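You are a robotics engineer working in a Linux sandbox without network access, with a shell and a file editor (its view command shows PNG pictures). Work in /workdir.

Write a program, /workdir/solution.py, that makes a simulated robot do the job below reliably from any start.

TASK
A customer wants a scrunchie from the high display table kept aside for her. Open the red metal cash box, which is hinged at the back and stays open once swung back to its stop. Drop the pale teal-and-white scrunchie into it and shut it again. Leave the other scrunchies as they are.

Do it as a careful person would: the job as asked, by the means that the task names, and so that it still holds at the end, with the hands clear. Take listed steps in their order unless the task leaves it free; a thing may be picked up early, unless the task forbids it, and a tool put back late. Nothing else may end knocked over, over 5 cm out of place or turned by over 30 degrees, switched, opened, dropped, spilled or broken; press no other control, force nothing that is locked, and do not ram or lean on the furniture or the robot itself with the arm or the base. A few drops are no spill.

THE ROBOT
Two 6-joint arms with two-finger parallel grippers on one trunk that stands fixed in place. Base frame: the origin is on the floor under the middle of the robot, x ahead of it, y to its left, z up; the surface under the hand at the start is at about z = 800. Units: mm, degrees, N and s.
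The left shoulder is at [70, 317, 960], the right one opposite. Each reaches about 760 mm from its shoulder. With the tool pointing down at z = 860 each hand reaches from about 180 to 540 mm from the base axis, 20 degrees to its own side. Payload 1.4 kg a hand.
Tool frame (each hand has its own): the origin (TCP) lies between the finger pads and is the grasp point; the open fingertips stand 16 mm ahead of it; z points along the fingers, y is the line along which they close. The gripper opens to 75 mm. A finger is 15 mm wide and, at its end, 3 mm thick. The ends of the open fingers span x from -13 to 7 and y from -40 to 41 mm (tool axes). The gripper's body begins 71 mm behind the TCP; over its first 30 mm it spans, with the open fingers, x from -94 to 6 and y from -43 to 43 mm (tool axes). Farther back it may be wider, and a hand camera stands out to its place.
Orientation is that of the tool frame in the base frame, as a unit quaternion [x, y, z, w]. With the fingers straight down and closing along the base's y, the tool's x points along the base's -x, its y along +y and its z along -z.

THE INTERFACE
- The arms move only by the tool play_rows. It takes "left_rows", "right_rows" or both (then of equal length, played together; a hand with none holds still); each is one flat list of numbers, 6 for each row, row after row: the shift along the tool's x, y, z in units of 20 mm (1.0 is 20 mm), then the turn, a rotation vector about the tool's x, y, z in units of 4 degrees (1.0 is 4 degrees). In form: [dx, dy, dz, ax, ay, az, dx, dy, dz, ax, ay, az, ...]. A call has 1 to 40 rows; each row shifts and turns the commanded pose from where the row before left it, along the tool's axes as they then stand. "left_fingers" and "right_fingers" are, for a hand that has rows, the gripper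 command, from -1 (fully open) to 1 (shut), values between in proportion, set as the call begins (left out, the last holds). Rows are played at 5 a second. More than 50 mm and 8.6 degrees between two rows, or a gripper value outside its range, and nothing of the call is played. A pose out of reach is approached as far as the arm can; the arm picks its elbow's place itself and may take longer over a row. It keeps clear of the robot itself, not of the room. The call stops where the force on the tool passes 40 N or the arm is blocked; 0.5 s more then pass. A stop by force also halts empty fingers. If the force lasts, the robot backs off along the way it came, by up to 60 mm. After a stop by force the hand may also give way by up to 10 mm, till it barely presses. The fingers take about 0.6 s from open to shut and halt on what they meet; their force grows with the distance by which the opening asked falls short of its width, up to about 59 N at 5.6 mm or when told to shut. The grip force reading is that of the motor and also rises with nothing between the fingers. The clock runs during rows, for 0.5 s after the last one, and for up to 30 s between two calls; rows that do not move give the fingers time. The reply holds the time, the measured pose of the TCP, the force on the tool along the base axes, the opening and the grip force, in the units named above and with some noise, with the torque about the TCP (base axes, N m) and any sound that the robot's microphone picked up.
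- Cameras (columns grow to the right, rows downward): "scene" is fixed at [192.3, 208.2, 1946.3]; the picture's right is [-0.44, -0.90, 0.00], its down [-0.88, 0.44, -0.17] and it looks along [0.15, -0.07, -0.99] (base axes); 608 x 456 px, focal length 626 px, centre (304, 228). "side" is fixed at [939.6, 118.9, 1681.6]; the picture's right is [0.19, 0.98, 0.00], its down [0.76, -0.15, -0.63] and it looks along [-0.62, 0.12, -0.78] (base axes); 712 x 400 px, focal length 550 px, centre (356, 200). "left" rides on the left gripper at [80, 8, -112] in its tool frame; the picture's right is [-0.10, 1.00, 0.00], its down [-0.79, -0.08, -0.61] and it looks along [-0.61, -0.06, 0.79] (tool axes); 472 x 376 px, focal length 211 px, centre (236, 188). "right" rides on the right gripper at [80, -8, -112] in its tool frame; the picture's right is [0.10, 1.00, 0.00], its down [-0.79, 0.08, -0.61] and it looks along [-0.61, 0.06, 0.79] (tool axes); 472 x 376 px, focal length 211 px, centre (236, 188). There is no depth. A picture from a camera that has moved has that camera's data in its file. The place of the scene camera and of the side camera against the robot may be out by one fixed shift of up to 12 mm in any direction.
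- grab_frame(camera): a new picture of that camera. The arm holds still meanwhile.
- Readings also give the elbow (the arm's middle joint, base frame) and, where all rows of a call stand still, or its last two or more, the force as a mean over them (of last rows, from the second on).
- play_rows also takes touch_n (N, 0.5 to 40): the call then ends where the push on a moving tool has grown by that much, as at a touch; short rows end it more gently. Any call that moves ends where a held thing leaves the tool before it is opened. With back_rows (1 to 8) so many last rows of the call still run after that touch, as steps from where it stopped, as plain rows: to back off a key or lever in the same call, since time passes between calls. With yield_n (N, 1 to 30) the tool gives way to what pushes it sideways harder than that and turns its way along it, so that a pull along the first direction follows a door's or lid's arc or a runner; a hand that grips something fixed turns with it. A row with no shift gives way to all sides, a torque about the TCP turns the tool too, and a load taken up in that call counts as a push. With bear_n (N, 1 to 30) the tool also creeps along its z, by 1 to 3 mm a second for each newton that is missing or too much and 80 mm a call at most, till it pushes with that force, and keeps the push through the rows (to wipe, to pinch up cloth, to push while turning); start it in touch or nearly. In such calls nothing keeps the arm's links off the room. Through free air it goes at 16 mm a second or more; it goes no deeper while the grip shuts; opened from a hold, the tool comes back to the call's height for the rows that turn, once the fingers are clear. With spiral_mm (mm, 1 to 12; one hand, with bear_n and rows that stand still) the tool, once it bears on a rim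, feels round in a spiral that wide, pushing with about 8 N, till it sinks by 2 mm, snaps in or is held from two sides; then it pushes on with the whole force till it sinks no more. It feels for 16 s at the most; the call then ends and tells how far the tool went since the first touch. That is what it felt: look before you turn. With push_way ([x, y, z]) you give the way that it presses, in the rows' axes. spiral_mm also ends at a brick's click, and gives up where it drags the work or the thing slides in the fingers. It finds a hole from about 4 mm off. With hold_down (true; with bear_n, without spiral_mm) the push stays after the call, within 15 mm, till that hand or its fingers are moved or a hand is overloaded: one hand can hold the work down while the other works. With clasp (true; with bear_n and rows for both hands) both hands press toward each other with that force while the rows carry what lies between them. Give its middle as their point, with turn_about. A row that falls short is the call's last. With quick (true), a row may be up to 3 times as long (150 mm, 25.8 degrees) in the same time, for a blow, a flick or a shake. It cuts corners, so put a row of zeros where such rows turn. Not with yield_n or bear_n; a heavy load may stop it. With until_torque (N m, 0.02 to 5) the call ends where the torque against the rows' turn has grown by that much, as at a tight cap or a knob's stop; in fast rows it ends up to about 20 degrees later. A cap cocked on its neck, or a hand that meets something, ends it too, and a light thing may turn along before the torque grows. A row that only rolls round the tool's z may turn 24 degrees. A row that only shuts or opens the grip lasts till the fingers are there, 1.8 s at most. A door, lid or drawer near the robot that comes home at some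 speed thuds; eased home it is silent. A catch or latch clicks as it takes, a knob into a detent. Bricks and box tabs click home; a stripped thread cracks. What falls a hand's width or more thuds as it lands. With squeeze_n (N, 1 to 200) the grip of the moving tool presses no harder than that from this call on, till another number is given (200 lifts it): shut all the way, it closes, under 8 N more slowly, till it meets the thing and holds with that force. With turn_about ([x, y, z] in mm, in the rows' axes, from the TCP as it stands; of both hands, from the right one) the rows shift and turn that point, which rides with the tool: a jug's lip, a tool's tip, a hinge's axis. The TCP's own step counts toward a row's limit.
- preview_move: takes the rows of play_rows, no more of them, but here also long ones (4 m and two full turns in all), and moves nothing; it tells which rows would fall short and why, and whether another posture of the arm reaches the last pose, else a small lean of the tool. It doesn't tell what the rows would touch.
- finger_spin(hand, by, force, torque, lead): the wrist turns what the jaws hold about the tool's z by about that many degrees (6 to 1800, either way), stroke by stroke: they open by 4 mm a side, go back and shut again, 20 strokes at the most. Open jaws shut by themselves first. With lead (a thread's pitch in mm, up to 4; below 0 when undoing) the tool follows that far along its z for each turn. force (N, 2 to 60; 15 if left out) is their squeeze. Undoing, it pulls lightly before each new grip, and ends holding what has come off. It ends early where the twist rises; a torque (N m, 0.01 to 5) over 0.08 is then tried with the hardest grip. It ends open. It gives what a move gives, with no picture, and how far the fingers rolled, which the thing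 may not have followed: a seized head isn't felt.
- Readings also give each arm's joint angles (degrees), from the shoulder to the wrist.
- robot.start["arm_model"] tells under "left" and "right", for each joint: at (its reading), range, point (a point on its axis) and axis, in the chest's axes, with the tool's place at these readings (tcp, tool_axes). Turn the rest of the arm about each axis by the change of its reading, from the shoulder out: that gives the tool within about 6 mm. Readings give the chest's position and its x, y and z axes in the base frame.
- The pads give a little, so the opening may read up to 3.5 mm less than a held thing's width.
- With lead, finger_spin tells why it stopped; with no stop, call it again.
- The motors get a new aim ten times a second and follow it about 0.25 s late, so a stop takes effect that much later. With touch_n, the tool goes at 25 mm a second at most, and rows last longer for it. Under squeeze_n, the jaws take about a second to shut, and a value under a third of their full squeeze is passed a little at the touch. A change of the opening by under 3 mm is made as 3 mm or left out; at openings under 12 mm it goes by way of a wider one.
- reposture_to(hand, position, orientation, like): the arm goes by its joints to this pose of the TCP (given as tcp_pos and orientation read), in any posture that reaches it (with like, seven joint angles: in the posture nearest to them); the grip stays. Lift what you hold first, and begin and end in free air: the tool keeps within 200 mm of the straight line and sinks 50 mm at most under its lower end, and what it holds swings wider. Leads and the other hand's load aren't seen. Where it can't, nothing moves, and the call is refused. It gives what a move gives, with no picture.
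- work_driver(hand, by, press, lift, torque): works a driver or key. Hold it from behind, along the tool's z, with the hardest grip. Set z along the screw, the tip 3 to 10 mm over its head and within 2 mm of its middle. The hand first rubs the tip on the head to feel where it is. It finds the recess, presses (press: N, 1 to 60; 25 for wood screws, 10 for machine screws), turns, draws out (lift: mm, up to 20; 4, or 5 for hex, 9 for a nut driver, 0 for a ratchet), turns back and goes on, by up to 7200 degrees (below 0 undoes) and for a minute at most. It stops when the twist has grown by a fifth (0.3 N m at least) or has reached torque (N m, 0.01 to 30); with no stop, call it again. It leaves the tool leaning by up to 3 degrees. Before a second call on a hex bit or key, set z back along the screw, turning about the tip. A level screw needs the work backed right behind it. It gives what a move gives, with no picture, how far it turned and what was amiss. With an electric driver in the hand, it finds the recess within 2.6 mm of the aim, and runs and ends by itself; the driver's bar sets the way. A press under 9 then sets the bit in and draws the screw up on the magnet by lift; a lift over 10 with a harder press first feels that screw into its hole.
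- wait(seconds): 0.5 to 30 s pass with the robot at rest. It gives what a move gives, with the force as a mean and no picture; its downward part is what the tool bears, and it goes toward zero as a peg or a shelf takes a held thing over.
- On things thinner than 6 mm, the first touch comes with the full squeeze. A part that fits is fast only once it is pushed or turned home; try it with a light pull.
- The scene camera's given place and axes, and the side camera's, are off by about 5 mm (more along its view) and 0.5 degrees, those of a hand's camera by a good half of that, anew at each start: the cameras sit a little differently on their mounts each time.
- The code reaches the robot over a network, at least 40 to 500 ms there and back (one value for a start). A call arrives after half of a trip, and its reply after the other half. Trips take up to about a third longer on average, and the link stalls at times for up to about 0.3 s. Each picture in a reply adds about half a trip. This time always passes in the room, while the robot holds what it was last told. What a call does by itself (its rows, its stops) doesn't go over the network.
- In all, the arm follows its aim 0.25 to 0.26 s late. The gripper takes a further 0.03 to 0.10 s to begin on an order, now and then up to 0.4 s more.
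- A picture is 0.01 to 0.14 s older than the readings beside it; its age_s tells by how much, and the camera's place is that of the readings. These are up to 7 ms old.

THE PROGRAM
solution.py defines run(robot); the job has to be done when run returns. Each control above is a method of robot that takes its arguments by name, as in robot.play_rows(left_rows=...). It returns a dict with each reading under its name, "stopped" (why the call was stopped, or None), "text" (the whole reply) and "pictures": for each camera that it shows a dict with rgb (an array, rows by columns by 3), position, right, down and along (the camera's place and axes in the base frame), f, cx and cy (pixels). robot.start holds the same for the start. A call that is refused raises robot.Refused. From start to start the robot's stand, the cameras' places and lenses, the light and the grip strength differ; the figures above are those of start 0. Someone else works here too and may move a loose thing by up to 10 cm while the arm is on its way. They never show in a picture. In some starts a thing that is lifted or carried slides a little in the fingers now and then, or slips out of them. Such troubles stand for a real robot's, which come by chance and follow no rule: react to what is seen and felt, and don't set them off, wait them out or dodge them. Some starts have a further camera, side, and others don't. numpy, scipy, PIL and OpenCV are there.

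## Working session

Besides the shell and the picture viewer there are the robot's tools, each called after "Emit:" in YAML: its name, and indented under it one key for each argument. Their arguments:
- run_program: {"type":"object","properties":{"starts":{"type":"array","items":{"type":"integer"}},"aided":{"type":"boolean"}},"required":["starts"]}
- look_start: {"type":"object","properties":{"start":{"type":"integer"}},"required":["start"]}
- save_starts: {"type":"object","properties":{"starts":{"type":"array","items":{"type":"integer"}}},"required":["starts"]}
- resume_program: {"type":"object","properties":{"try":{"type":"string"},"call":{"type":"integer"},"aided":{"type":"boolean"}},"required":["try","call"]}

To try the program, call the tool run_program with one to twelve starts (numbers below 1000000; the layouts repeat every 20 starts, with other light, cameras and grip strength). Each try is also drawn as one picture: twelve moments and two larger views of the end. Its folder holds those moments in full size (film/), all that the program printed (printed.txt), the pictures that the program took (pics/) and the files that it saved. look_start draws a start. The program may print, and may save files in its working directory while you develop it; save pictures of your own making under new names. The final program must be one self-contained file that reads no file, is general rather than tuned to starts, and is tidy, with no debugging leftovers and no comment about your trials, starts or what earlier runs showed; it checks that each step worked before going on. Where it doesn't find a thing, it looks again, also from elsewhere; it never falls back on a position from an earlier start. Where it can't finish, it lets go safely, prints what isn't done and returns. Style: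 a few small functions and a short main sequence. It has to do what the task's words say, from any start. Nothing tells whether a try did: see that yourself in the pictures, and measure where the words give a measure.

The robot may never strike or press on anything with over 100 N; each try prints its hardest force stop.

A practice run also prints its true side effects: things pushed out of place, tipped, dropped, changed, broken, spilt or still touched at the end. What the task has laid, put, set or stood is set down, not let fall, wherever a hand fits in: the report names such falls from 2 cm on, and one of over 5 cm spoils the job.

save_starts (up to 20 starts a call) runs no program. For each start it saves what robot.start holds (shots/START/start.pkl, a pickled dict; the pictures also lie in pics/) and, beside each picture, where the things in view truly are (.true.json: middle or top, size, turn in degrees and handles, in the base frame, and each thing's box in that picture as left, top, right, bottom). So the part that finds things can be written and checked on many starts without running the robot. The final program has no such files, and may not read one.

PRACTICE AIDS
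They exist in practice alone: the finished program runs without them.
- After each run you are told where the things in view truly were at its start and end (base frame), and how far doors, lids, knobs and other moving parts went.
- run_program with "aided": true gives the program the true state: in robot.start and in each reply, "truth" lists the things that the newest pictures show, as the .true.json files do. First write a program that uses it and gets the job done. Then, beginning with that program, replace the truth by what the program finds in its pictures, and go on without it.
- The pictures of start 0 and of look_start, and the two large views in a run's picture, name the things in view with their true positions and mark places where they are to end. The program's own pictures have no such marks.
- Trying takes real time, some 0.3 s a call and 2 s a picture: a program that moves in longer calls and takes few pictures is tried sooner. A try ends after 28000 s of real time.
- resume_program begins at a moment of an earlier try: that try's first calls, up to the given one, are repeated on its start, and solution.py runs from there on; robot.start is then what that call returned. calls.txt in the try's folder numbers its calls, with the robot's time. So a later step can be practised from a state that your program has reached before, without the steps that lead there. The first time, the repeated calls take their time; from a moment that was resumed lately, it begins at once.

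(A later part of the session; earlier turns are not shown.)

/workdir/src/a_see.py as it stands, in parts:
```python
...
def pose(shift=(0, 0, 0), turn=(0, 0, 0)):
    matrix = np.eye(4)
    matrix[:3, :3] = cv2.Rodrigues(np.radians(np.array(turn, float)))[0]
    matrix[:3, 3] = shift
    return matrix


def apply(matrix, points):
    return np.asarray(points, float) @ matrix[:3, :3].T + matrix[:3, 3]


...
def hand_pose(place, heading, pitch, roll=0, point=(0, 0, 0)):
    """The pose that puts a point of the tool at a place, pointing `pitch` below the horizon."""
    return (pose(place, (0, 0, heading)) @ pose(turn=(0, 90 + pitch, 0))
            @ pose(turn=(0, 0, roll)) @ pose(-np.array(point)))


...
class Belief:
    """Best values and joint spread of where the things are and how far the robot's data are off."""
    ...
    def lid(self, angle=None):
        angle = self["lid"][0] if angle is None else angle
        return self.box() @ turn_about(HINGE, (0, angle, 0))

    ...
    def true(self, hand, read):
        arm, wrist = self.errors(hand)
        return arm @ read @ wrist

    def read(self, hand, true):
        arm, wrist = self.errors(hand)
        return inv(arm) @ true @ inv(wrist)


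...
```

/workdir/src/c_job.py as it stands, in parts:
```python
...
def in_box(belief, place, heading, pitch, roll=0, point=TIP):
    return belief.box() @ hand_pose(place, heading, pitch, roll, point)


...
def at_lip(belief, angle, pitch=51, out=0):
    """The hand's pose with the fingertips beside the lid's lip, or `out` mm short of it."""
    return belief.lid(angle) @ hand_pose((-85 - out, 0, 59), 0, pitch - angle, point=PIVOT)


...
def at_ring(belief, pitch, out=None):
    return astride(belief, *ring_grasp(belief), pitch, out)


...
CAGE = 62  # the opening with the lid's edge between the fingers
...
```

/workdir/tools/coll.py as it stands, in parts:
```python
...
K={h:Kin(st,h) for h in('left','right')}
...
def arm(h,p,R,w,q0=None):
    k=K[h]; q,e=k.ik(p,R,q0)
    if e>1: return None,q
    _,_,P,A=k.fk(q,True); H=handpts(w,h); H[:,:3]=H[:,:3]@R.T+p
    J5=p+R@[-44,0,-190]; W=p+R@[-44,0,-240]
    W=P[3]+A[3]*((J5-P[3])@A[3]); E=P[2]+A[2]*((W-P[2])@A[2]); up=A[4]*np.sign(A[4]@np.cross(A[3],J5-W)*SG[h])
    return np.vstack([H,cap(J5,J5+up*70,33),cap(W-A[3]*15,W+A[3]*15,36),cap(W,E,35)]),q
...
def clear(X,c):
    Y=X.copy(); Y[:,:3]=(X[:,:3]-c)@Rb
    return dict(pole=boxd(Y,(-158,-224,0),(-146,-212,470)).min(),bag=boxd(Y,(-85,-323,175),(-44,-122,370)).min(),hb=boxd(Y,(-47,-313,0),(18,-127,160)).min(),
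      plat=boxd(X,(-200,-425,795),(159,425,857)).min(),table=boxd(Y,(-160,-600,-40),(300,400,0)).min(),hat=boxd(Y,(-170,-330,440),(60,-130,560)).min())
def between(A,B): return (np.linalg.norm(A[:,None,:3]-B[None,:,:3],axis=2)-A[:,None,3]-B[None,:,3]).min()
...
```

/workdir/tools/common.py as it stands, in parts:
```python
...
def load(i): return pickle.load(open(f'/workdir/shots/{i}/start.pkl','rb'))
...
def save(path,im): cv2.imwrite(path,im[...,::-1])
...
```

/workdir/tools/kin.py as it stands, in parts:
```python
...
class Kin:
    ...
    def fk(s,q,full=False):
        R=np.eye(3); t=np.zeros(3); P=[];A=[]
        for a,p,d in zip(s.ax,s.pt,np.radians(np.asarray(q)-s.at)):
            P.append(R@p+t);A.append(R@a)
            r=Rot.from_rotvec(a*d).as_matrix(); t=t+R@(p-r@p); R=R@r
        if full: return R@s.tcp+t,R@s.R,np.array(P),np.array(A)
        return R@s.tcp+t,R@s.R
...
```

Emit:
save_starts:
  starts: [1000,1001,1002,1003,1004,1005,1006,1007,1008,1009,1010,1011,1012,1013,1014,1016,1017,1018,1019,1035]

```text
shots/1000: start.pkl, pics/000_scene.true.json, pics/000_right.true.json, pics/000_left.true.json, pics/000_side.true.json
shots/1001: start.pkl, pics/000_scene.true.json, pics/000_right.true.json, pics/000_left.true.json, pics/000_side.true.json
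shots/1002: start.pkl, pics/000_scene.true.json, pics/000_right.true.json, pics/000_left.true.json, pics/000_side.true.json
start 1003: the simulator could not run this start; take another
shots/1004: start.pkl, pics/000_scene.true.json, pics/000_right.true.json, pics/000_left.true.json, pics/000_side.true.json
shots/1005: start.pkl, pics/000_scene.true.json, pics/000_right.true.json, pics/000_left.true.json, pics/000_side.true.json
start 1006: the simulator could not run this start; take another
shots/1007: start.pkl, pics/000_scene.true.json, pics/000_right.true.json, pics/000_left.true.json, pics/000_side.true.json
shots/1008: start.pkl, pics/000_scene.true.json, pics/000_right.true.json, pics/000_left.true.json, pics/000_side.true.json
shots/1009: start.pkl, pics/000_scene.true.json, pics/000_right.true.json, pics/000_left.true.json, pics/000_side.true.json
shots/1010: start.pkl, pics/000_scene.true.json, pics/000_right.true.json, pics/000_left.true.json, pics/000_side.true.json
shots/1011: start.pkl, pics/000_scene.true.json, pics/000_right.true.json, pics/000_left.true.json, pics/000_side.true.json
shots/1012: start.pkl, pics/000_scene.true.json, pics/000_right.true.json, pics/000_left.true.json, pics/000_side.true.json
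shots/1013: start.pkl, pics/000_scene.true.json, pics/000_right.true.json, pics/000_left.true.json, pics/000_side.true.json
shots/1014: start.pkl, pics/000_scene.true.json, pics/000_right.true.json, pics/000_left.true.json, pics/000_side.true.json
shots/1016: start.pkl, pics/000_scene.true.json, pics/000_right.true.json, pics/000_left.true.json, pics/000_side.true.json
shots/1017: start.pkl, pics/000_scene.true.json, pics/000_right.true.json, pics/000_left.true.json, pics/000_side.true.json
shots/1018: start.pkl, pics/000_scene.true.json, pics/000_right.true.json, pics/000_left.true.json, pics/000_side.true.json
shots/1019: start.pkl, pics/000_scene.true.json, pics/000_right.true.json, pics/000_left.true.json, pics/000_side.true.json
start 1035: the simulator could not run this start; take another
```

Emit:
save_starts:
  starts: [2000,2001,2002,2003,2004,2005,2006,2007,2008,2009,2010,2011,2012,2013,2014,2016,2017,2018,2019,2035]

```text
shots/2000: start.pkl, pics/000_scene.true.json, pics/000_right.true.json, pics/000_left.true.json, pics/000_side.true.json
shots/2001: start.pkl, pics/000_scene.true.json, pics/000_right.true.json, pics/000_left.true.json, pics/000_side.true.json
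shots/2002: start.pkl, pics/000_scene.true.json, pics/000_right.true.json, pics/000_left.true.json, pics/000_side.true.json
start 2003: the simulator could not run this start; take another
shots/2004: start.pkl, pics/000_scene.true.json, pics/000_right.true.json, pics/000_left.true.json, pics/000_side.true.json
shots/2005: start.pkl, pics/000_scene.true.json, pics/000_right.true.json, pics/000_left.true.json, pics/000_side.true.json
shots/2006: start.pkl, pics/000_scene.true.json, pics/000_right.true.json, pics/000_left.true.json, pics/000_side.true.json
shots/2007: start.pkl, pics/000_scene.true.json, pics/000_right.true.json, pics/000_left.true.json, pics/000_side.true.json
shots/2008: start.pkl, pics/000_scene.true.json, pics/000_right.true.json, pics/000_left.true.json, pics/000_side.true.json
start 2009: the simulator could not run this start; take another
shots/2010: start.pkl, pics/000_scene.true.json, pics/000_right.true.json, pics/000_left.true.json, pics/000_side.true.json
shots/2011: start.pkl, pics/000_scene.true.json, pics/000_right.true.json, pics/000_left.true.json, pics/000_side.true.json
shots/2012: start.pkl, pics/000_scene.true.json, pics/000_right.true.json, pics/000_left.true.json, pics/000_side.true.json
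shots/2013: start.pkl, pics/000_scene.true.json, pics/000_right.true.json, pics/000_left.true.json, pics/000_side.true.json
shots/2014: start.pkl, pics/000_scene.true.json, pics/000_right.true.json, pics/000_left.true.json, pics/000_side.true.json
shots/2016: start.pkl, pics/000_scene.true.json, pics/000_right.true.json, pics/000_left.true.json, pics/000_side.true.json
shots/2017: start.pkl, pics/000_scene.true.json, pics/000_right.true.json, pics/000_left.true.json, pics/000_side.true.json
shots/2018: start.pkl, pics/000_scene.true.json, pics/000_right.true.json, pics/000_left.true.json, pics/000_side.true.json
shots/2019: start.pkl, pics/000_scene.true.json, pics/000_right.true.json, pics/000_left.true.json, pics/000_side.true.json
shots/2035: start.pkl, pics/000_scene.true.json, pics/000_right.true.json, pics/000_left.true.json, pics/000_side.true.json
```

```bash
cd /workdir; cat > tools/lay.py <<'E'
import sys,pickle,glob,json,os
import numpy as np
rows=[]
for d in sorted(glob.glob('/workdir/shots/*'),key=lambda p:(int(p.split('/')[-1])%20,int(p.split('/')[-1]))):
    n=int(d.split('/')[-1])
    st=pickle.load(open(d+'/start.pkl','rb'))
    box=None
    for f in glob.glob(d+'/pics/*.true.json'):
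        j=json.load(open(f))
        for t in (j if isinstance(j,list) else j.get('things',j)):
            if t['name']=='cash box': box=t
    rows.append((n%20,n,tuple(int(x) for x in box['centre'][:2])+(box['yaw'],) if box else None,np.round(st['left_tcp_pos']).astype(int).tolist(),np.round(st['right_tcp_pos']).astype(int).tolist()))
import itertools
for k,g in itertools.groupby(rows,key=lambda r:r[0]):
    g=list(g); print(k,' '.join(f'{r[1]}:{r[2]}' for r in g))
for r in rows:
    if r[2] is None or r[2][2]!=-79: print(r)
E
python3 tools/lay.py
```

```text
0 0:(386, 172, -79.0) 20:(386, 172, -79.0) 1000:(386, 172, -79.0) 2000:(386, 172, -79.0)
1 1:(457, 243, -79.0) 21:(457, 243, -79.0) 1001:(457, 243, -79.0) 2001:(457, 243, -79.0)
2 2:(422, 208, -79.0) 22:(422, 208, -79.0) 1002:(422, 208, -79.0) 2002:(422, 208, -79.0)
3 3:(386, 172, -79.0)
4 4:(457, 243, -79.0) 24:(457, 243, -79.0) 1004:(457, 243, -79.0) 2004:(457, 243, -79.0)
5 5:(422, 208, -79.0) 25:(422, 208, -79.0) 1005:(422, 208, -79.0) 2005:(422, 208, -79.0)
6 6:(386, 172, -79.0) 26:(386, 172, -79.0) 2006:(386, 172, -79.0)
7 7:(457, 243, -79.0) 27:(457, 243, -79.0) 1007:(457, 243, -79.0) 2007:(457, 243, -79.0)
8 8:(422, 208, -79.0) 1008:(422, 208, -79.0) 2008:(422, 208, -79.0)
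9 9:(386, 172, -79.0) 1009:(386, 172, -79.0)
10 10:(457, 243, -79.0) 30:(457, 243, -79.0) 1010:(457, 243, -79.0) 2010:(457, 243, -79.0)
11 11:(422, 208, -79.0) 31:(422, 208, -79.0) 1011:(422, 208, -79.0) 2011:(422, 208, -79.0)
12 12:(457, 243, -79.0) 32:(457, 243, -79.0) 1012:(457, 243, -79.0) 2012:(457, 243, -79.0)
13 13:(422, 208, -79.0) 33:(422, 208, -79.0) 1013:(422, 208, -79.0) 2013:(422, 208, -79.0)
14 14:(457, 243, -79.0) 34:(457, 243, -79.0) 1014:(457, 243, -79.0) 2014:(457, 243, -79.0)
15 55:(545, -251, -124.0) 75:(545, -251, -124.0) 155:(545, -251, -124.0) 175:(545, -251, -124.0) 255:(545, -251, -124.0) 2035:(545, -251, -124.0) 4015:(545, -251, -124.0) 6015:(545, -251, -124.0) 7015:(545, -251, -124.0) 8015:(545, -251, -124.0)
16 16:(422, 208, -79.0) 36:(422, 208, -79.0) 1016:(422, 208, -79.0) 2016:(422, 208, -79.0)
17 17:(422, 208, -79.0) 37:(422, 208, -79.0) 1017:(422, 208, -79.0) 2017:(422, 208, -79.0)
18 18:(422, 208, -79.0) 1018:(422, 208, -79.0) 2018:(422, 208, -79.0)
19 19:(422, 208, -79.0) 39:(422, 208, -79.0) 1019:(422, 208, -79.0) 2019:(422, 208, -79.0)
(15, 55, (545, -251, -124.0), [400, 300, 885], [389, -223, 874])
(15, 75, (545, -251, -124.0), [400, 300, 885], [388, -223, 874])
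(15, 155, (545, -251, -124.0), [400, 300, 885], [389, -223, 874])
(15, 175, (545, -251, -124.0), [400, 298, 885], [389, -223, 874])
(15, 255, (545, -251, -124.0), [400, 298, 885], [389, -223, 874])
(15, 2035, (545, -251, -124.0), [400, 300, 885], [389, -223, 874])
(15, 4015, (545, -251, -124.0), [400, 298, 885], [389, -223, 874])
(15, 6015, (545, -251, -124.0), [400, 298, 885], [389, -223, 874])
(15, 7015, (545, -251, -124.0), [400, 300, 885], [389, -223, 874])
(15, 8015, (545, -251, -124.0), [399, 300, 885], [389, -223, 874])
```

```bash
cd /workdir; cat tools/kin.py; echo ------; cat tools/coll.py; echo ------; cat tools/pathchk.py; echo -----; cat tools/sm.sh; echo; cat tools/mont.py; python3 - <<'E'
import json,glob,pickle
seen={}
for n in (55,75,155,175,255,2035,4015,6015,7015,8015):
  for f in glob.glob(f'/workdir/shots/{n}/pics/*.true.json'):
    d=json.load(open(f))
    for t in (d if isinstance(d,list) else d.get('things',d)):
        seen[(t['name'],tuple(t['centre']))]=t
for k,t in sorted(seen.items()): 
    if 'hanger' not in k[0]: print({a:b for a,b in t.items() if a!='box'})
st=pickle.load(open('/workdir/shots/55/start.pkl','rb'))
print(st['text'][:1200])
E
```

```text
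import numpy as np
from scipy.spatial.transform import Rotation as Rot
from scipy.optimize import least_squares
class Kin:
    def __init__(s,start,hand='left'):
        m=start['arm_model'][hand]; s.idx=[0,1,3,4,5,6]
        s.at=np.array(m['at'])[s.idx]; s.rng=np.array(m['range'])[s.idx]
        s.pt=np.array(m['point'])[s.idx]+start['chest position']; s.ax=np.array(m['axis'])[s.idx]
        s.ax/=np.linalg.norm(s.ax,axis=1)[:,None]
        s.tcp=np.array(m['tcp'])+start['chest position']; s.R=Rot.from_matrix(np.array(m['tool_axes']).T).as_matrix()
    def fk(s,q,full=False):
        R=np.eye(3); t=np.zeros(3); P=[];A=[]
        for a,p,d in zip(s.ax,s.pt,np.radians(np.asarray(q)-s.at)):
            P.append(R@p+t);A.append(R@a)
            r=Rot.from_rotvec(a*d).as_matrix(); t=t+R@(p-r@p); R=R@r
        if full: return R@s.tcp+t,R@s.R,np.array(P),np.array(A)
        return R@s.tcp+t,R@s.R
    def ik(s,p,R,q0=None):
        q0=s.at if q0 is None else q0
        def res(q):
            a,b=s.fk(q); return np.r_[a-p,200*Rot.from_matrix(b@R.T).as_rotvec()]
        r=least_squares(res,np.clip(q0,s.rng[:,0]+1e-3,s.rng[:,1]-1e-3),bounds=(s.rng[:,0],s.rng[:,1]))
        return r.x,np.linalg.norm(r.fun)
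def tool(yaw,pitch,roll):
    """yaw: heading, pitch: below horizontal (90 = down), roll about tool z"""
    R0=np.array([[-1,0,0],[0,1,0],[0,0,-1.]])
    return Rot.from_euler('z',yaw,degrees=True).as_matrix()@Rot.from_euler('y',pitch-90,degrees=True).as_matrix()@R0@Rot.from_euler('z',roll,degrees=True).as_matrix()
------
from common import *
from kin import *
from scipy.spatial import cKDTree
np.set_printoptions(precision=0,suppress=True,linewidth=200)
st=load(0); Rb=Rot.from_euler('z',11,degrees=True).as_matrix()
K={h:Kin(st,h) for h in('left','right')}
def cap(a,b,r,n=None):
    a,b=np.array(a,float),np.array(b,float); n=n or max(2,int(np.linalg.norm(b-a)/max(r/2,5)))
    return np.c_[np.linspace(a,b,n),np.full(n,r)]
def handpts(w,h):
    P=[]
    for z,x0,x1,t in((14,-6,7,3),(0,-20,7,4),(-15,-34,7,7),(-36,-56,7,15),(-53,-74,7,23),(-68,-91,7,30)):
        for s in(1,-1):
            for y in (w/2+2,w/2+t-2): P.append(cap((x0+2,s*y,z),(x1-2,s*y,z),2))
    for y in(-35,-12,12,35): P.append(cap((-86,y,-79),(-2,y,-79),8))
    if w<20: P+=[cap((-86,y,-64),(2,y,-64),4) for y in(-39,39)]
    P+=[cap((-44,0,-110),(-44,0,-180),31),cap((-14,0,-122),(80,0,-122),6),np.array([[86,8 if h=='left' else -8,-120,16]])]
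    return np.vstack(P)
def arm(h,p,R,w,q0=None):
    k=K[h]; q,e=k.ik(p,R,q0)
    if e>1: return None,q
    _,_,P,A=k.fk(q,True); H=handpts(w,h); H[:,:3]=H[:,:3]@R.T+p
    J5=p+R@[-44,0,-190]; W=p+R@[-44,0,-240]
    W=P[3]+A[3]*((J5-P[3])@A[3]); E=P[2]+A[2]*((W-P[2])@A[2]); up=A[4]*np.sign(A[4]@np.cross(A[3],J5-W)*SG[h])
    return np.vstack([H,cap(J5,J5+up*70,33),cap(W-A[3]*15,W+A[3]*15,36),cap(W,E,35)]),q
SG={'left':1,'right':1}
for h in K:
    k=K[h]; p,R=np.array(st[h+'_tcp_pos']),tool(0,90,0); _,q=arm(h,p,R,75); _,_,P,A=k.fk(q,True); J5=p+R@[-44,0,-190]; W=P[3]+A[3]*((J5-P[3])@A[3])
    out=np.r_[(p-P[0])[:2],0]; up=A[4]*np.sign(A[4]@np.cross(A[3],J5-W)); SG[h]=np.sign(up@out)
def boxd(X,lo,hi): return np.linalg.norm(np.maximum(np.maximum(np.array(lo)-X[:,:3],X[:,:3]-hi),0),axis=1)-X[:,3]
def clear(X,c):
    Y=X.copy(); Y[:,:3]=(X[:,:3]-c)@Rb
    return dict(pole=boxd(Y,(-158,-224,0),(-146,-212,470)).min(),bag=boxd(Y,(-85,-323,175),(-44,-122,370)).min(),hb=boxd(Y,(-47,-313,0),(18,-127,160)).min(),
      plat=boxd(X,(-200,-425,795),(159,425,857)).min(),table=boxd(Y,(-160,-600,-40),(300,400,0)).min(),hat=boxd(Y,(-170,-330,440),(60,-130,560)).min())
def between(A,B): return (np.linalg.norm(A[:,None,:3]-B[None,:,:3],axis=2)-A[:,None,3]-B[None,:,3]).min()
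PLAT=880
if __name__=='__main__':
    res={}
    for c in((386,172,800),(457,243,800)):
        c=np.array(c,float); R=tool(11,52,0); LA,q=arm('left',c+Rb@[-83,0,57]-R@[-2,0,16],R,66); print(q,{k:round(v) for k,v in clear(LA,c).items()})
        for l in(-20,-45,-70,-95):
          for hd in(10,20,30,40):
            q=None
            for ph in(25,32,40,50):
              for roll in(-90,-45,0,45,90):
                R=tool(11+hd,ph,roll); A,q=arm('right',c+Rb@[-80,l,20]-R@[3,0,16],R,0,q)
                key=(l,hd,ph,roll)
                if A is None: res.setdefault(key,[]).append(dict(ik=-99)); q=None; continue
                d=clear(A,c); d['left']=between(A,LA); d['table']+=15
                Y=A.copy(); Y[:,:3]=(A[:,:3]-c)@Rb; d['lid']=boxd(Y,(-83,-125,50),(83,125,82)).min()+20
                res.setdefault(key,[]).append(d)
    sc=sorted(((min(min(d.values()) for d in v),k,v) for k,v in res.items()),key=lambda t:-t[0])
    for s,k,v in sc[:22]: print(round(s),k,{n:round(min(d[n] for d in v)) for n in v[0]})
------
from coll import *
from scipy.spatial.transform import Slerp
def chk(h,way,c,w,other=None):
    q=None
    for (p0,R0),(p1,R1) in zip(way,way[1:]):
        best={}
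        for t in np.linspace(0,1,9):
            A,q=arm(h,np.array(p0)*(1-t)+np.array(p1)*t,Slerp([0,1],Rot.from_matrix([R0,R1]))(t).as_matrix(),w,q)
            if A is None: best['ik']=-1; continue
            d=clear(A,c)
            if other is not None: d['other']=between(A,other)
            for k in d: best[k]=min(best.get(k,999),round(d[k]))
        print(best,q)
if __name__=='__main__':
  for c in((386,172,800),(457,243,800)):
    c=np.array(c,float); B=lambda *v:c+Rb@v; R=tool(11,50,0); LA,_=arm('left',B(-83,0,57)-R@[-2,0,16],R,66); S=tool(36,28,0)
    G=lambda back:(B(-79,-92,24)-S@[3,0,16+back],S)
    chk('right',[([306,-300,884],tool(0,90,0)),([230,-290,1000],tool(10,80,0)),([230,-170,1000],tool(40,55,0)),(B(-170,-135,110),tool(40,35,0)),G(50),G(0)],c,0,LA)
-----
for d in /workdir/runs/$1_*; do echo "== ${d##*/} side:$(ls $d/pics | grep -c side.png)"; grep -E "^(${2:-TRY|pinch|foot|swing|grip|in box|press|  ! })" $d/out.txt | grep -v 'fall short' | sed -E 's/ +/ /g; s/\[ /[/g; s/ r \[.* box/ box/' | cut -c1-${3:-110} | tr '\n' '|'; echo; done

import pickle, numpy as np, cv2, sys
def mont(ims, cols, w, h, out):
    rows=(len(ims)+cols-1)//cols
    M=np.zeros((rows*h,cols*w,3),np.uint8)
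    for k,(n,im) in enumerate(ims):
        s=min(w/im.shape[1],h/im.shape[0]); im=cv2.resize(im,(int(im.shape[1]*s),int(im.shape[0]*s)),interpolation=cv2.INTER_AREA if s<1 else cv2.INTER_CUBIC)
        im=im.copy(); cv2.putText(im,str(n),(4,18),0,0.6,(0,255,0),2)
        M[k//cols*h:k//cols*h+im.shape[0],k%cols*w:k%cols*w+im.shape[1]]=im
    cv2.imwrite(out,M[...,::-1])
if __name__=='__main__':
    S={}
    for i in range(20):
        try: S[i]=pickle.load(open(f'shots/{i}/start.pkl','rb'))
        except: pass
    L=[(i,s['pictures']['scene']['rgb']) for i,s in S.items()]
    mont(L[:9],3,608,456,'view/sc1.png'); mont(L[9:],3,608,456,'view/sc2.png')
    L=[(i,s['pictures']['side']['rgb']) for i,s in S.items() if 'side' in s['pictures']]
    mont(L,4,500,300,'view/sd.png')
{'name': 'cash box', 'centre': [545.0, -251.0, 826.0], 'size': [250.0, 168.0, 53.0], 'yaw': -124.0, 'tilt': 0, 'foot_top_z': [800.0, 853.0]}
{'name': 'cash box lid', 'centre': [543.0, -250.0, 876.0], 'handles': [[473.0, -203.0, 860.0]], 'moves': 'turns', 'axis': [0.56, 0.83, 0.0], 'pivot': [616.0, -299.0, 854.0], 'now': -0.0, 'shut_open': [0.0, 105.0]}
{'name': 'pedestal tray', 'centre': [796.0, -91.0, 873.0], 'size': [268.0, 268.0, 146.0], 'yaw': 55.0, 'tilt': 0, 'foot_top_z': [800.0, 946.0]}
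{'name': 'quilted handbag', 'centre': [410.0, -425.0, 880.0], 'size': [186.0, 64.0, 160.0], 'yaw': 55.0, 'tilt': 0, 'foot_top_z': [800.0, 960.0]}
{'name': 'scrunchie', 'centre': [729.0, -69.0, 943.0], 'size': [88.0, 84.0, 28.0], 'yaw': -155.0, 'tilt': 0, 'foot_top_z': [929.0, 957.0]}
{'name': 'scrunchie', 'centre': [736.0, -116.0, 971.0], 'size': [88.0, 84.0, 28.0], 'yaw': -55.0, 'tilt': 1, 'foot_top_z': [957.0, 986.0]}
{'name': 'scrunchie', 'centre': [777.0, -163.0, 943.0], 'size': [88.0, 84.0, 28.0], 'yaw': 55.0, 'tilt': 0, 'foot_top_z': [929.0, 957.0]}
{'name': 'visor', 'centre': [451.0, -673.0, 836.0], 'size': [172.0, 261.0, 72.0], 'yaw': 51.0, 'tilt': 0, 'foot_top_z': [800.0, 872.0]}
{'name': 'woven shoulder bag', 'centre': [366.0, -400.0, 1072.0], 'size': [201.0, 41.0, 194.0], 'yaw': 55.0, 'tilt': 0, 'foot_top_z': [975.0, 1169.0]}
{'name': 'zip pouch', 'centre': [288.0, -572.0, 857.0], 'size': [176.0, 41.0, 115.0], 'yaw': 55.0, 'tilt': 0, 'foot_top_z': [800.0, 915.0]}
time: 0.0
left_tcp_pos: [399.8, 299.9, 885.1]
left_orientation: [0.003, 1.0, 0.003, 0.006]
left_ft_force: [-0.4, -0.3, 0.1]
left_moment: [-0.04, 0.01, -0.02]
left_width: 75.0
left_finger_force: 0.0
left_joint angles: [0.2, 26.6, 0.0, 93.3, 59.4, 90.3, -0.2]
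left_elbow: [197.9, 299.1, 1196.1]
right_tcp_pos: [388.6, -223.2, 874.0]
right_orientation: [-0.001, 1.0, -0.001, 0.003]
right_ft_force: [-0.1, -0.8, 0.0]
right_moment: [0.0, -0.06, -0.01]
right_width: 75.0
right_finger_force: 0.1
right_joint angles: [11.7, 27.2, 0.0, 95.2, 57.4, 90.2, 11.7]
right_elbow: [197.9, -271.0, 1195.1]
chest position: [-0.0, -0.1, 960.3]
chest axes: [[1.0, 0.0, 0.0], [0.0, 1.0, 0.0], [0.0, 0.0, 1.0]]
```

```bash
cd /workdir; python3 - <<'E'
from PIL import Image
import glob
ims=[Image.open(f'/workdir/shots/{n}/pics/000_{c}.png').convert('RGB') for n,c in ((55,'side'),(75,'side'),(155,'side'),(175,'scene'),(255,'scene'),(55,'left'))]
m=Image.new('RGB',(1424,400*3+56))
for i,im in enumerate(ims):
    m.paste(im,((i%2)*712,(i//2)*400 if i<4 else 856))
m.save('/workdir/view/l15.png')
E
```

```text
(no output)
```

View /workdir/view/l15.png

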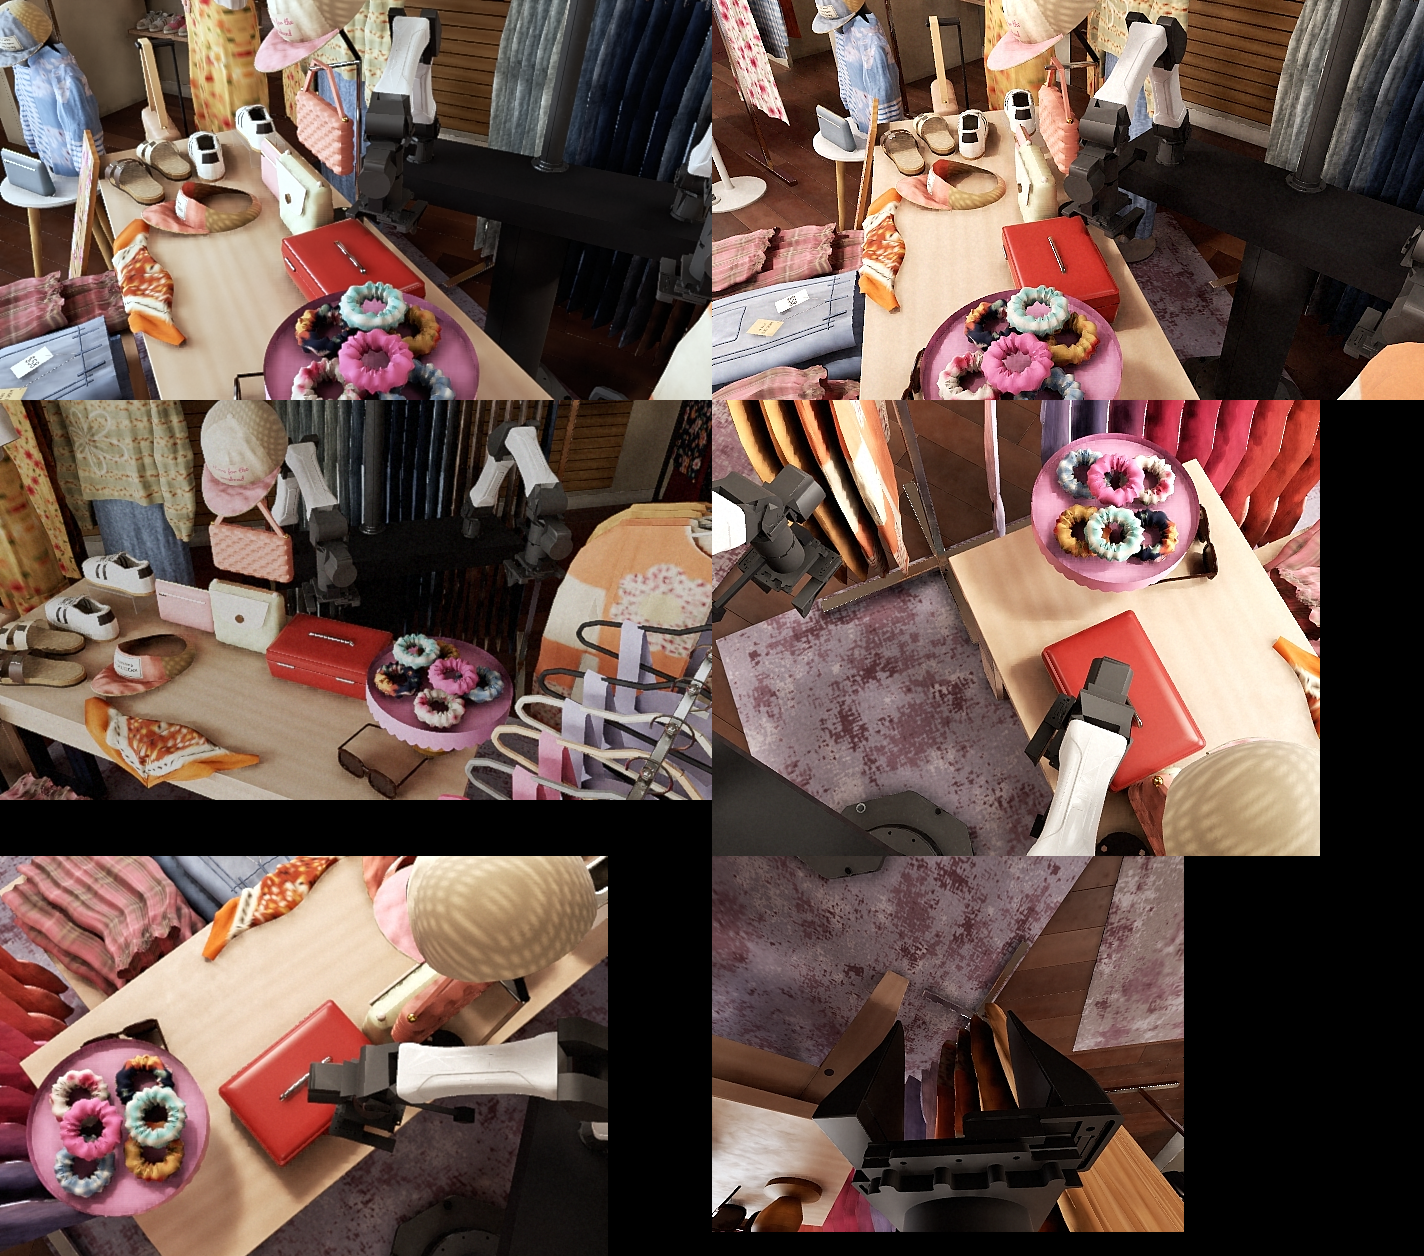

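```bash
cd /workdir/tools; cat common.py | head -30; cat > l15.py <<'E'
import coll
from coll import *
src=''.join(open(f'/workdir/src/{n}.py').read() for n in ('a_see','b_move','c_job'))
S={}; exec(src,S); globals().update({k:v for k,v in S.items() if k not in ('fingers','clear','arm','pose_') and not k.startswith('__')})
np.set_printoptions(precision=0,suppress=True,linewidth=200)
def setup(x=545,y=-251,h=-34):
    b=Belief(); b['box']=(x,y,0,h); b['scrunchie']=apply(b.box(),(83,220,171))
    coll.Rb=Rot.from_euler('z',h,degrees=True).as_matrix()
    return b
def test(name,h,T,w,b,other=None,q0=None,quiet=False):
    A,q=coll.arm(h,T[:3,3],T[:3,:3],w,q0)
    if A is None:
        p,R=K[h].fk(q)
        if not quiet: print(f'{name:28s} UNREACH by {np.linalg.norm(p-T[:3,3]):.0f} mm {np.degrees(Rot.from_matrix(R@T[:3,:3].T).magnitude()):.0f} deg',q)
        return None
    d=coll.clear(A,np.array([*b['box'][:2],800.]))
    if other is not None: d['other']=coll.between(A,other)
    if not quiet: print(f'{name:28s}',q,{k:round(v) for k,v in d.items() if v<90})
    return A
if __name__=='__main__':
    b=setup(); print(b['scrunchie'], K['right'].rng.T)
    for h in ('right','left'):
        print(h)
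        test('look',h,in_box(b,(-80,0,190),0,72),75,b)
        for out in (45,0): test(f'lip {out}',h,at_lip(b,0,out=out),75,b)
        for a,ps in ((22,(56,)),(45,(78,70,60,50)),(65,(78,70,60,50)),(85,(78,70,60,50,40)),(105,(70,60,50,40,30))):
            for p in ps: test(f'swing {a} p{p}',h,at_lip(b,a,p),70,b)
        for p in (60,50,40,30): test(f'ring {p}',h,at_ring(b,p,0),54,b)
E
python3 l15.py
```

```text
import pickle, json, glob, numpy as np, cv2
def load(i): return pickle.load(open(f'/workdir/shots/{i}/start.pkl','rb'))
def truth(i):
    T={}
    for f in glob.glob(f'/workdir/shots/{i}/pics/*.true.json'):
        for t in json.load(open(f))['things']: T[(t['name'],tuple(t['centre']))]=t
    return list(T.values())
def proj(p,X):
    d=np.asarray(X,float)-np.asarray(p['position']); z=d@np.asarray(p['along'])
    return np.stack([p['cx']+p['f']*(d@np.asarray(p['right']))/z,p['cy']+p['f']*(d@np.asarray(p['down']))/z],-1)
def ray(p,u,v):
    d=np.asarray(p['along'])+np.asarray(p['right'])*(u-p['cx'])/p['f']+np.asarray(p['down'])*(v-p['cy'])/p['f']; return d/np.linalg.norm(d)
def crop(p,X,r=170,size=500):
    u,v=proj(p,X); z=(np.asarray(X)-p['position'])@p['along']; h=r*p['f']/z
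    s=size/2/h
    M=np.array([[s,0,size/2-s*u],[0,s,size/2-s*v]])
    return cv2.warpAffine(p['rgb'],M,(size,size),flags=cv2.INTER_CUBIC)
def loadpic(path):
    p=json.load(open(path.replace('.png','.json')))
    for k in('position','right','down','along'): p[k]=np.array(p[k])
    p['rgb']=cv2.imread(path)[...,::-1].copy(); return p
def zoom(im,x0,y0,x1,y1,s,gamma=1.0,grid=20):
    M=np.array([[s,0,-s*x0],[0,s,-s*y0]],float)
    o=cv2.warpAffine(im,M,(int((x1-x0)*s),int((y1-y0)*s)),flags=cv2.INTER_CUBIC)
    o=(255*(o/255.)**gamma).astype(np.uint8)
    if grid:
        for x in range((x0+grid-1)//grid*grid,x1,grid):
            cv2.line(o,(int((x-x0)*s),0),(int((x-x0)*s),8),(0,255,255),1); cv2.putText(o,str(x),(int((x-x0)*s)-10,20),0,0.4,(0,255,255),1)
        for y in range((y0+grid-1)//grid*grid,y1,grid):
            cv2.line(o,(0,int((y-y0)*s)),(8,int((y-y0)*s)),(0,255,255),1); cv2.putText(o,str(y),(10,int((y-y0)*s)+4),0,0.4,(0,255,255),1)
[ 737. -115.  971.] [[-148.  -88.    2.  -88.    2. -118.]
 [ 173.  118.  175.   88.  178.  118.]]
right
look                         [ 14.  33.  56.  80. 103.  46.] {'pole': 64, 'bag': 54, 'hat': 9}
lip 45                       [ 28.  18. 113.  29. 124.  56.] {'bag': 62, 'table': 54}
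lip 0                        [ 22.  22. 108.  26. 122.  49.] {'bag': 54, 'hb': 66, 'table': 54}
swing 22 p56                 [ 19.  21.  92.  45. 116.  48.] {'pole': 88, 'bag': 57, 'hb': 84, 'hat': 52}
swing 45 p78                 UNREACH by 3 mm 1 deg [ 8. 47. 35. 88. 98. 41.]
swing 45 p70                 [ 10.  39.  49.  77. 104.  42.] {'pole': 50, 'bag': 47, 'hb': 90, 'hat': 16}
swing 45 p60                 [ 13.  29.  67.  63. 112.  43.] {'pole': 65, 'bag': 57, 'hb': 89, 'hat': 13}
swing 45 p50                 [ 16.  22.  81.  49. 120.  43.] {'pole': 80, 'bag': 57, 'hb': 89, 'hat': 28}
swing 65 p78                 UNREACH by 21 mm 8 deg [ 4. 50. 25. 88. 97. 37.]
swing 65 p70                 UNREACH by 10 mm 4 deg [  6.  51.  22.  88. 103.  38.]
swing 65 p60                 [  9.  43.  36.  78. 110.  39.] {'pole': 47, 'bag': 43, 'hat': 16}
swing 65 p50                 [ 11.  30.  62.  58. 117.  38.] {'pole': 60, 'bag': 57, 'hat': 5}
swing 85 p78                 UNREACH by 41 mm 14 deg [ 0. 56. 14. 87. 97. 34.]
swing 85 p70                 UNREACH by 29 mm 10 deg [  2.  55.  14.  85. 102.  33.]
swing 85 p60                 UNREACH by 13 mm 5 deg [  4.  55.  14.  82. 108.  33.]
swing 85 p50                 [  7.  48.  29.  71. 115.  33.] {'pole': 40, 'bag': 27, 'hat': 24}
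swing 85 p40                 [  9.  33.  61.  46. 121.  31.] {'pole': 52, 'bag': 48, 'hat': 6}
swing 105 p70                UNREACH by 43 mm 15 deg [ -1.  58.  14.  76. 101.  30.]
swing 105 p60                UNREACH by 27 mm 9 deg [  1.  58.  14.  73. 106.  29.]
swing 105 p50                UNREACH by 11 mm 4 deg [  2.  58.  14.  70. 112.  28.]
swing 105 p40                [  4.  47.  38.  52. 118.  27.] {'pole': 32, 'bag': 9, 'hat': 34}
swing 105 p30                [  6.  36.  65.  26. 124.  23.] {'pole': 41, 'bag': 21, 'hat': 25}
ring 60                      UNREACH by 53 mm 19 deg [ 17.  68.  14.  59. 112.  42.]
ring 50                      UNREACH by 41 mm 14 deg [ 19.  68.  14.  55. 120.  39.]
ring 40                      UNREACH by 28 mm 10 deg [ 21.  70.  14.  50. 128.  36.]
ring 30                      UNREACH by 16 mm 6 deg [ 23.  72.  14.  43. 135.  33.]
left
look                         UNREACH by 62 mm 22 deg [51. 63. 14. 64. 95. 15.]
lip 45                       [ 54.  55.  55.  33. 103.  16.] {'bag': 62, 'table': 54}
lip 0                        UNREACH by 3 mm 1 deg [ 53.  76.  14.  51. 102.  15.]
swing 22 p56                 UNREACH by 25 mm 9 deg [ 52.  70.  14.  55. 100.  14.]
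swing 45 p78                 UNREACH by 86 mm 30 deg [49. 66. 14. 59. 93. 15.]
swing 45 p70                 UNREACH by 72 mm 25 deg [50. 67. 14. 56. 95. 14.]
swing 45 p60                 UNREACH by 55 mm 19 deg [51. 67. 14. 52. 98. 13.]
swing 45 p50                 UNREACH by 37 mm 12 deg [ 51.  68.  14.  47. 101.  12.]
swing 65 p78                 UNREACH by 110 mm 37 deg [48. 66. 14. 51. 93. 14.]
swing 65 p70                 UNREACH by 97 mm 32 deg [49. 66. 14. 48. 95. 13.]
swing 65 p60                 UNREACH by 80 mm 26 deg [49. 67. 14. 44. 97. 11.]
swing 65 p50                 UNREACH by 64 mm 20 deg [50. 68. 14. 40. 99. 10.]
swing 85 p78                 UNREACH by 138 mm 44 deg [47. 68. 14. 42. 93. 13.]
swing 85 p70                 UNREACH by 126 mm 39 deg [48. 68. 14. 39. 95. 11.]
swing 85 p60                 UNREACH by 110 mm 33 deg [48. 69. 14. 35. 96. 10.]
swing 85 p50                 UNREACH by 94 mm 27 deg [49. 70. 14. 30. 98.  8.]
swing 85 p40                 UNREACH by 79 mm 21 deg [ 49.  71.  14.  25. 100.   7.]
swing 105 p70                UNREACH by 157 mm 45 deg [47. 71. 14. 30. 94. 10.]
swing 105 p60                UNREACH by 143 mm 38 deg [47. 72. 14. 26. 96.  9.]
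swing 105 p50                UNREACH by 129 mm 32 deg [48. 73. 14. 21. 97.  7.]
swing 105 p40                UNREACH by 116 mm 26 deg [48. 75. 14. 16. 98.  6.]
swing 105 p30                UNREACH by 103 mm 21 deg [48. 76. 14. 10. 99.  4.]
ring 60                      UNREACH by 95 mm 29 deg [34. 73. 14. 35. 90. -0.]
ring 50                      UNREACH by 79 mm 22 deg [34. 74. 14. 30. 90. -0.]
ring 40                      UNREACH by 63 mm 17 deg [34. 75. 14. 24. 90. -0.]
ring 30                      UNREACH by 47 mm 11 deg [34. 77. 14. 18. 90. -0.]
```

```bash
cd /workdir/tools; cat > l15b.py <<'E'
from l15 import *
b=setup(); c=b['scrunchie']; h='right'
print(K[h].pt[:3], K[h].ax[:2])
for hd in (15,):
  for wname,way,roll in (('right',hd-90,0),('left',hd+90,0),('near',hd+180,90),('near',hd+180,-90),('nearright',hd-135,45),('nearleft',hd+135,-45)):
    wall=c+29*np.array([np.cos(np.radians(way)),np.sin(np.radians(way)),0])
    for p in (55,50,45,40,35,30,25):
        r=[]
        for out in (0,35,60,90):
            slope=np.radians(p+10); place=(-out*np.cos(slope),0,wall[2]-11+out*np.sin(slope))
            T=pose((*wall[:2],0),(0,0,hd))@hand_pose(place,0,p,roll,(2,0,15))
            A,q=coll.arm(h,T[:3,3],T[:3,:3],54)
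            r.append('--' if A is None else f"el{q[2]:.0f}/hat{coll.clear(A,np.array([545,-251,800.]))['hat']:.0f}")
        print(hd,wname,roll,p,r)
E
python3 l15b.py
```

```text
[[  60. -300.  919.]
 [  80. -300.  960.]
 [ 117. -300. 1221.]] [[0. 0. 1.]
 [0. 1. 0.]]
15 right 0 55 ['--', '--', '--', '--']
15 right 0 50 ['--', '--', '--', '--']
15 right 0 45 ['--', '--', '--', '--']
15 right 0 40 ['--', '--', '--', '--']
15 right 0 35 ['--', '--', 'el31/hat78', 'el41/hat48']
15 right 0 30 ['el28/hat124', 'el47/hat77', 'el54/hat56', 'el61/hat34']
15 right 0 25 ['el48/hat98', 'el61/hat67', 'el68/hat51', 'el75/hat36']
15 left 0 55 ['--', '--', '--', '--']
15 left 0 50 ['--', '--', '--', '--']
15 left 0 45 ['--', '--', '--', '--']
15 left 0 40 ['--', '--', '--', '--']
15 left 0 35 ['--', '--', 'el31/hat91', 'el41/hat63']
15 left 0 30 ['el27/hat133', 'el46/hat88', 'el54/hat69', 'el61/hat51']
15 left 0 25 ['el48/hat107', 'el61/hat78', 'el68/hat64', 'el75/hat52']
15 near 90 55 ['--', '--', '--', '--']
15 near 90 50 ['--', '--', '--', '--']
15 near 90 45 ['el35/hat101', 'el43/hat70', 'el46/hat51', 'el48/hat30']
15 near 90 40 ['el52/hat82', 'el59/hat56', 'el63/hat41', 'el66/hat22']
15 near 90 35 ['el63/hat74', 'el71/hat53', 'el75/hat40', 'el79/hat25']
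15 near 90 30 ['el72/hat72', 'el80/hat56', 'el84/hat46', 'el89/hat35']
15 near 90 25 ['el78/hat72', 'el87/hat59', 'el92/hat53', 'el98/hat47']
15 near -90 55 ['--', '--', '--', '--']
15 near -90 50 ['--', '--', '--', '--']
15 near -90 45 ['el35/hat116', 'el42/hat88', 'el46/hat73', 'el48/hat58']
15 near -90 40 ['el52/hat97', 'el59/hat76', 'el62/hat63', 'el65/hat51']
15 near -90 35 ['el63/hat90', 'el70/hat73', 'el74/hat64', 'el78/hat54']
15 near -90 30 ['el71/hat88', 'el79/hat75', 'el84/hat68', 'el89/hat61']
15 near -90 25 ['el78/hat89', 'el87/hat79', 'el92/hat75', 'el97/hat71']
15 nearright 45 55 ['--', '--', '--', '--']
15 nearright 45 50 ['--', '--', '--', '--']
15 nearright 45 45 ['--', '--', '--', '--']
15 nearright 45 40 ['--', 'el25/hat91', 'el34/hat63', 'el40/hat38']
15 nearright 45 35 ['el39/hat98', 'el50/hat64', 'el56/hat45', 'el61/hat24']
15 nearright 45 30 ['el54/hat82', 'el64/hat57', 'el70/hat42', 'el75/hat25']
15 nearright 45 25 ['el65/hat76', 'el74/hat56', 'el80/hat45', 'el86/hat34']
15 nearleft -45 55 ['--', '--', '--', '--']
15 nearleft -45 50 ['--', '--', '--', '--']
15 nearleft -45 45 ['--', '--', '--', '--']
15 nearleft -45 40 ['--', 'el23/hat116', 'el33/hat89', 'el40/hat67']
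15 nearleft -45 35 ['el39/hat115', 'el50/hat85', 'el56/hat70', 'el61/hat56']
15 nearleft -45 30 ['el54/hat100', 'el64/hat78', 'el69/hat67', 'el74/hat57']
15 nearleft -45 25 ['el64/hat94', 'el74/hat78', 'el80/hat70', 'el85/hat63']
```

```bash
cd /workdir/tools; cat > l15c.py <<'E'
from l15 import *
b=setup(); h='right'; C=np.array([545,-251,800.])
def edge(angle,pitch,depth,upper,gap,y,roll,yaw):
    e,pad=((-80,y,78),CAGE/2-gap) if upper else ((-83,y,53),-CAGE/2)
    s=np.sign(roll)
    return b.lid(angle)@hand_pose(e,0,pitch-angle,roll)@pose(turn=(0,s*yaw,0))@pose(-np.array((3,s*pad,16-depth)))
def st(T,w=62):
    A,q=coll.arm(h,T[:3,3],T[:3,:3],w)
    if A is None: return '--'
    d=coll.clear(A,C); k=min(('pole','bag','hat','hb'),key=d.get)
    return f"e{q[2]:.0f}r{q[5]:.0f}/{k}{d[k]:.0f}"
for roll in (90,-90):
  for y in (55,20):
    for yaw in (-30,-15,0,15):
        z=(inv(b.box())@edge(60,60,25,False,0,y,roll,yaw))[:3,2]
        print(roll,y,yaw,'zy %.2f'%z[1],'top',[(p,st(edge(105,p,25,True,10,y,roll,yaw))) for p in (60,50,45,40,35)],'80:',[(p,st(edge(80,p,25,True,0,y,roll,yaw))) for p in (66,56,46)],'60:',[(p,st(edge(60,p,30,False,0,y,roll,yaw))) for p in (66,56)],'4:',st(edge(4,44,18,False,0,y,roll,yaw)))
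E
python3 l15c.py | sed "s/'//g; s/), (/|/g"
```

```text
90 55 -30 zy -0.50 top [(60, --|50, --|45, --|40, --|35, --)] 80: [(66, --|56, --|46, --)] 60: [(66, --|56, --)] 4: --
90 55 -15 zy -0.26 top [(60, --|50, --|45, --|40, --|35, --)] 80: [(66, --|56, --|46, --)] 60: [(66, --|56, --)] 4: --
90 55 0 zy -0.00 top [(60, --|50, --|45, --|40, e61r118/bag13|35, e69r116/bag17)] 80: [(66, --|56, --|46, --)] 60: [(66, --|56, --)] 4: --
90 55 15 zy 0.26 top [(60, e34r118/bag-35|50, e59r115/bag-25|45, e67r114/bag-24|40, e74r112/bag-19|35, e79r110/bag-17)] 80: [(66, --|56, --|46, --)] 60: [(66, --|56, --)] 4: --
90 20 -30 zy -0.50 top [(60, --|50, --|45, --|40, --|35, --)] 80: [(66, --|56, --|46, --)] 60: [(66, --|56, --)] 4: --
90 20 -15 zy -0.26 top [(60, --|50, --|45, --|40, --|35, --)] 80: [(66, --|56, --|46, --)] 60: [(66, --|56, --)] 4: --
90 20 0 zy -0.00 top [(60, --|50, e54r118/bag-15|45, e63r117/bag-11|40, e72r115/bag-6|35, e78r113/bag-3)] 80: [(66, --|56, --|46, --)] 60: [(66, --|56, --)] 4: --
90 20 15 zy 0.26 top [(60, e49r115/bag-35|50, e68r113/bag-35|45, e75r111/bag-35|40, e81r110/bag-35|35, e87r108/bag-35)] 80: [(66, --|56, --|46, e95r116/bag-20)] 60: [(66, --|56, --)] 4: --
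-90 55 -30 zy -0.50 top [(60, --|50, --|45, --|40, --|35, --)] 80: [(66, --|56, --|46, --)] 60: [(66, --|56, --)] 4: --
-90 55 -15 zy -0.26 top [(60, --|50, --|45, --|40, --|35, --)] 80: [(66, --|56, --|46, --)] 60: [(66, --|56, --)] 4: e54r-20/bag128
-90 55 0 zy -0.00 top [(60, --|50, --|45, --|40, --|35, --)] 80: [(66, --|56, --|46, e24r-47/bag83)] 60: [(66, --|56, --)] 4: e84r-34/bag93
-90 55 15 zy 0.26 top [(60, --|50, --|45, e31r-60/bag32|40, e46r-62/bag37|35, e56r-64/bag41)] 80: [(66, --|56, e42r-51/hat57|46, e63r-54/hat52)] 60: [(66, --|56, e49r-49/hat47)] 4: e104r-45/bag62
-90 20 -30 zy -0.50 top [(60, --|50, --|45, --|40, --|35, --)] 80: [(66, --|56, --|46, --)] 60: [(66, --|56, --)] 4: --
-90 20 -15 zy -0.26 top [(60, --|50, --|45, --|40, --|35, --)] 80: [(66, --|56, --|46, --)] 60: [(66, --|56, --)] 4: e72r-23/bag99
-90 20 0 zy -0.00 top [(60, --|50, --|45, --|40, e29r-58/bag43|35, e45r-61/bag47)] 80: [(66, --|56, --|46, e52r-50/bag50)] 60: [(66, --|56, e33r-45/bag45)] 4: e96r-37/bag65
-90 20 15 zy 0.26 top [(60, --|50, e38r-60/bag10|45, e52r-62/bag15|40, e61r-64/bag19|35, e69r-66/bag24)] 80: [(66, e31r-51/bag27|56, e58r-53/hat29|46, e75r-57/hat35)] 60: [(66, e44r-50/hat32|56, e63r-51/hat23)] 4: e113r-47/bag36
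```

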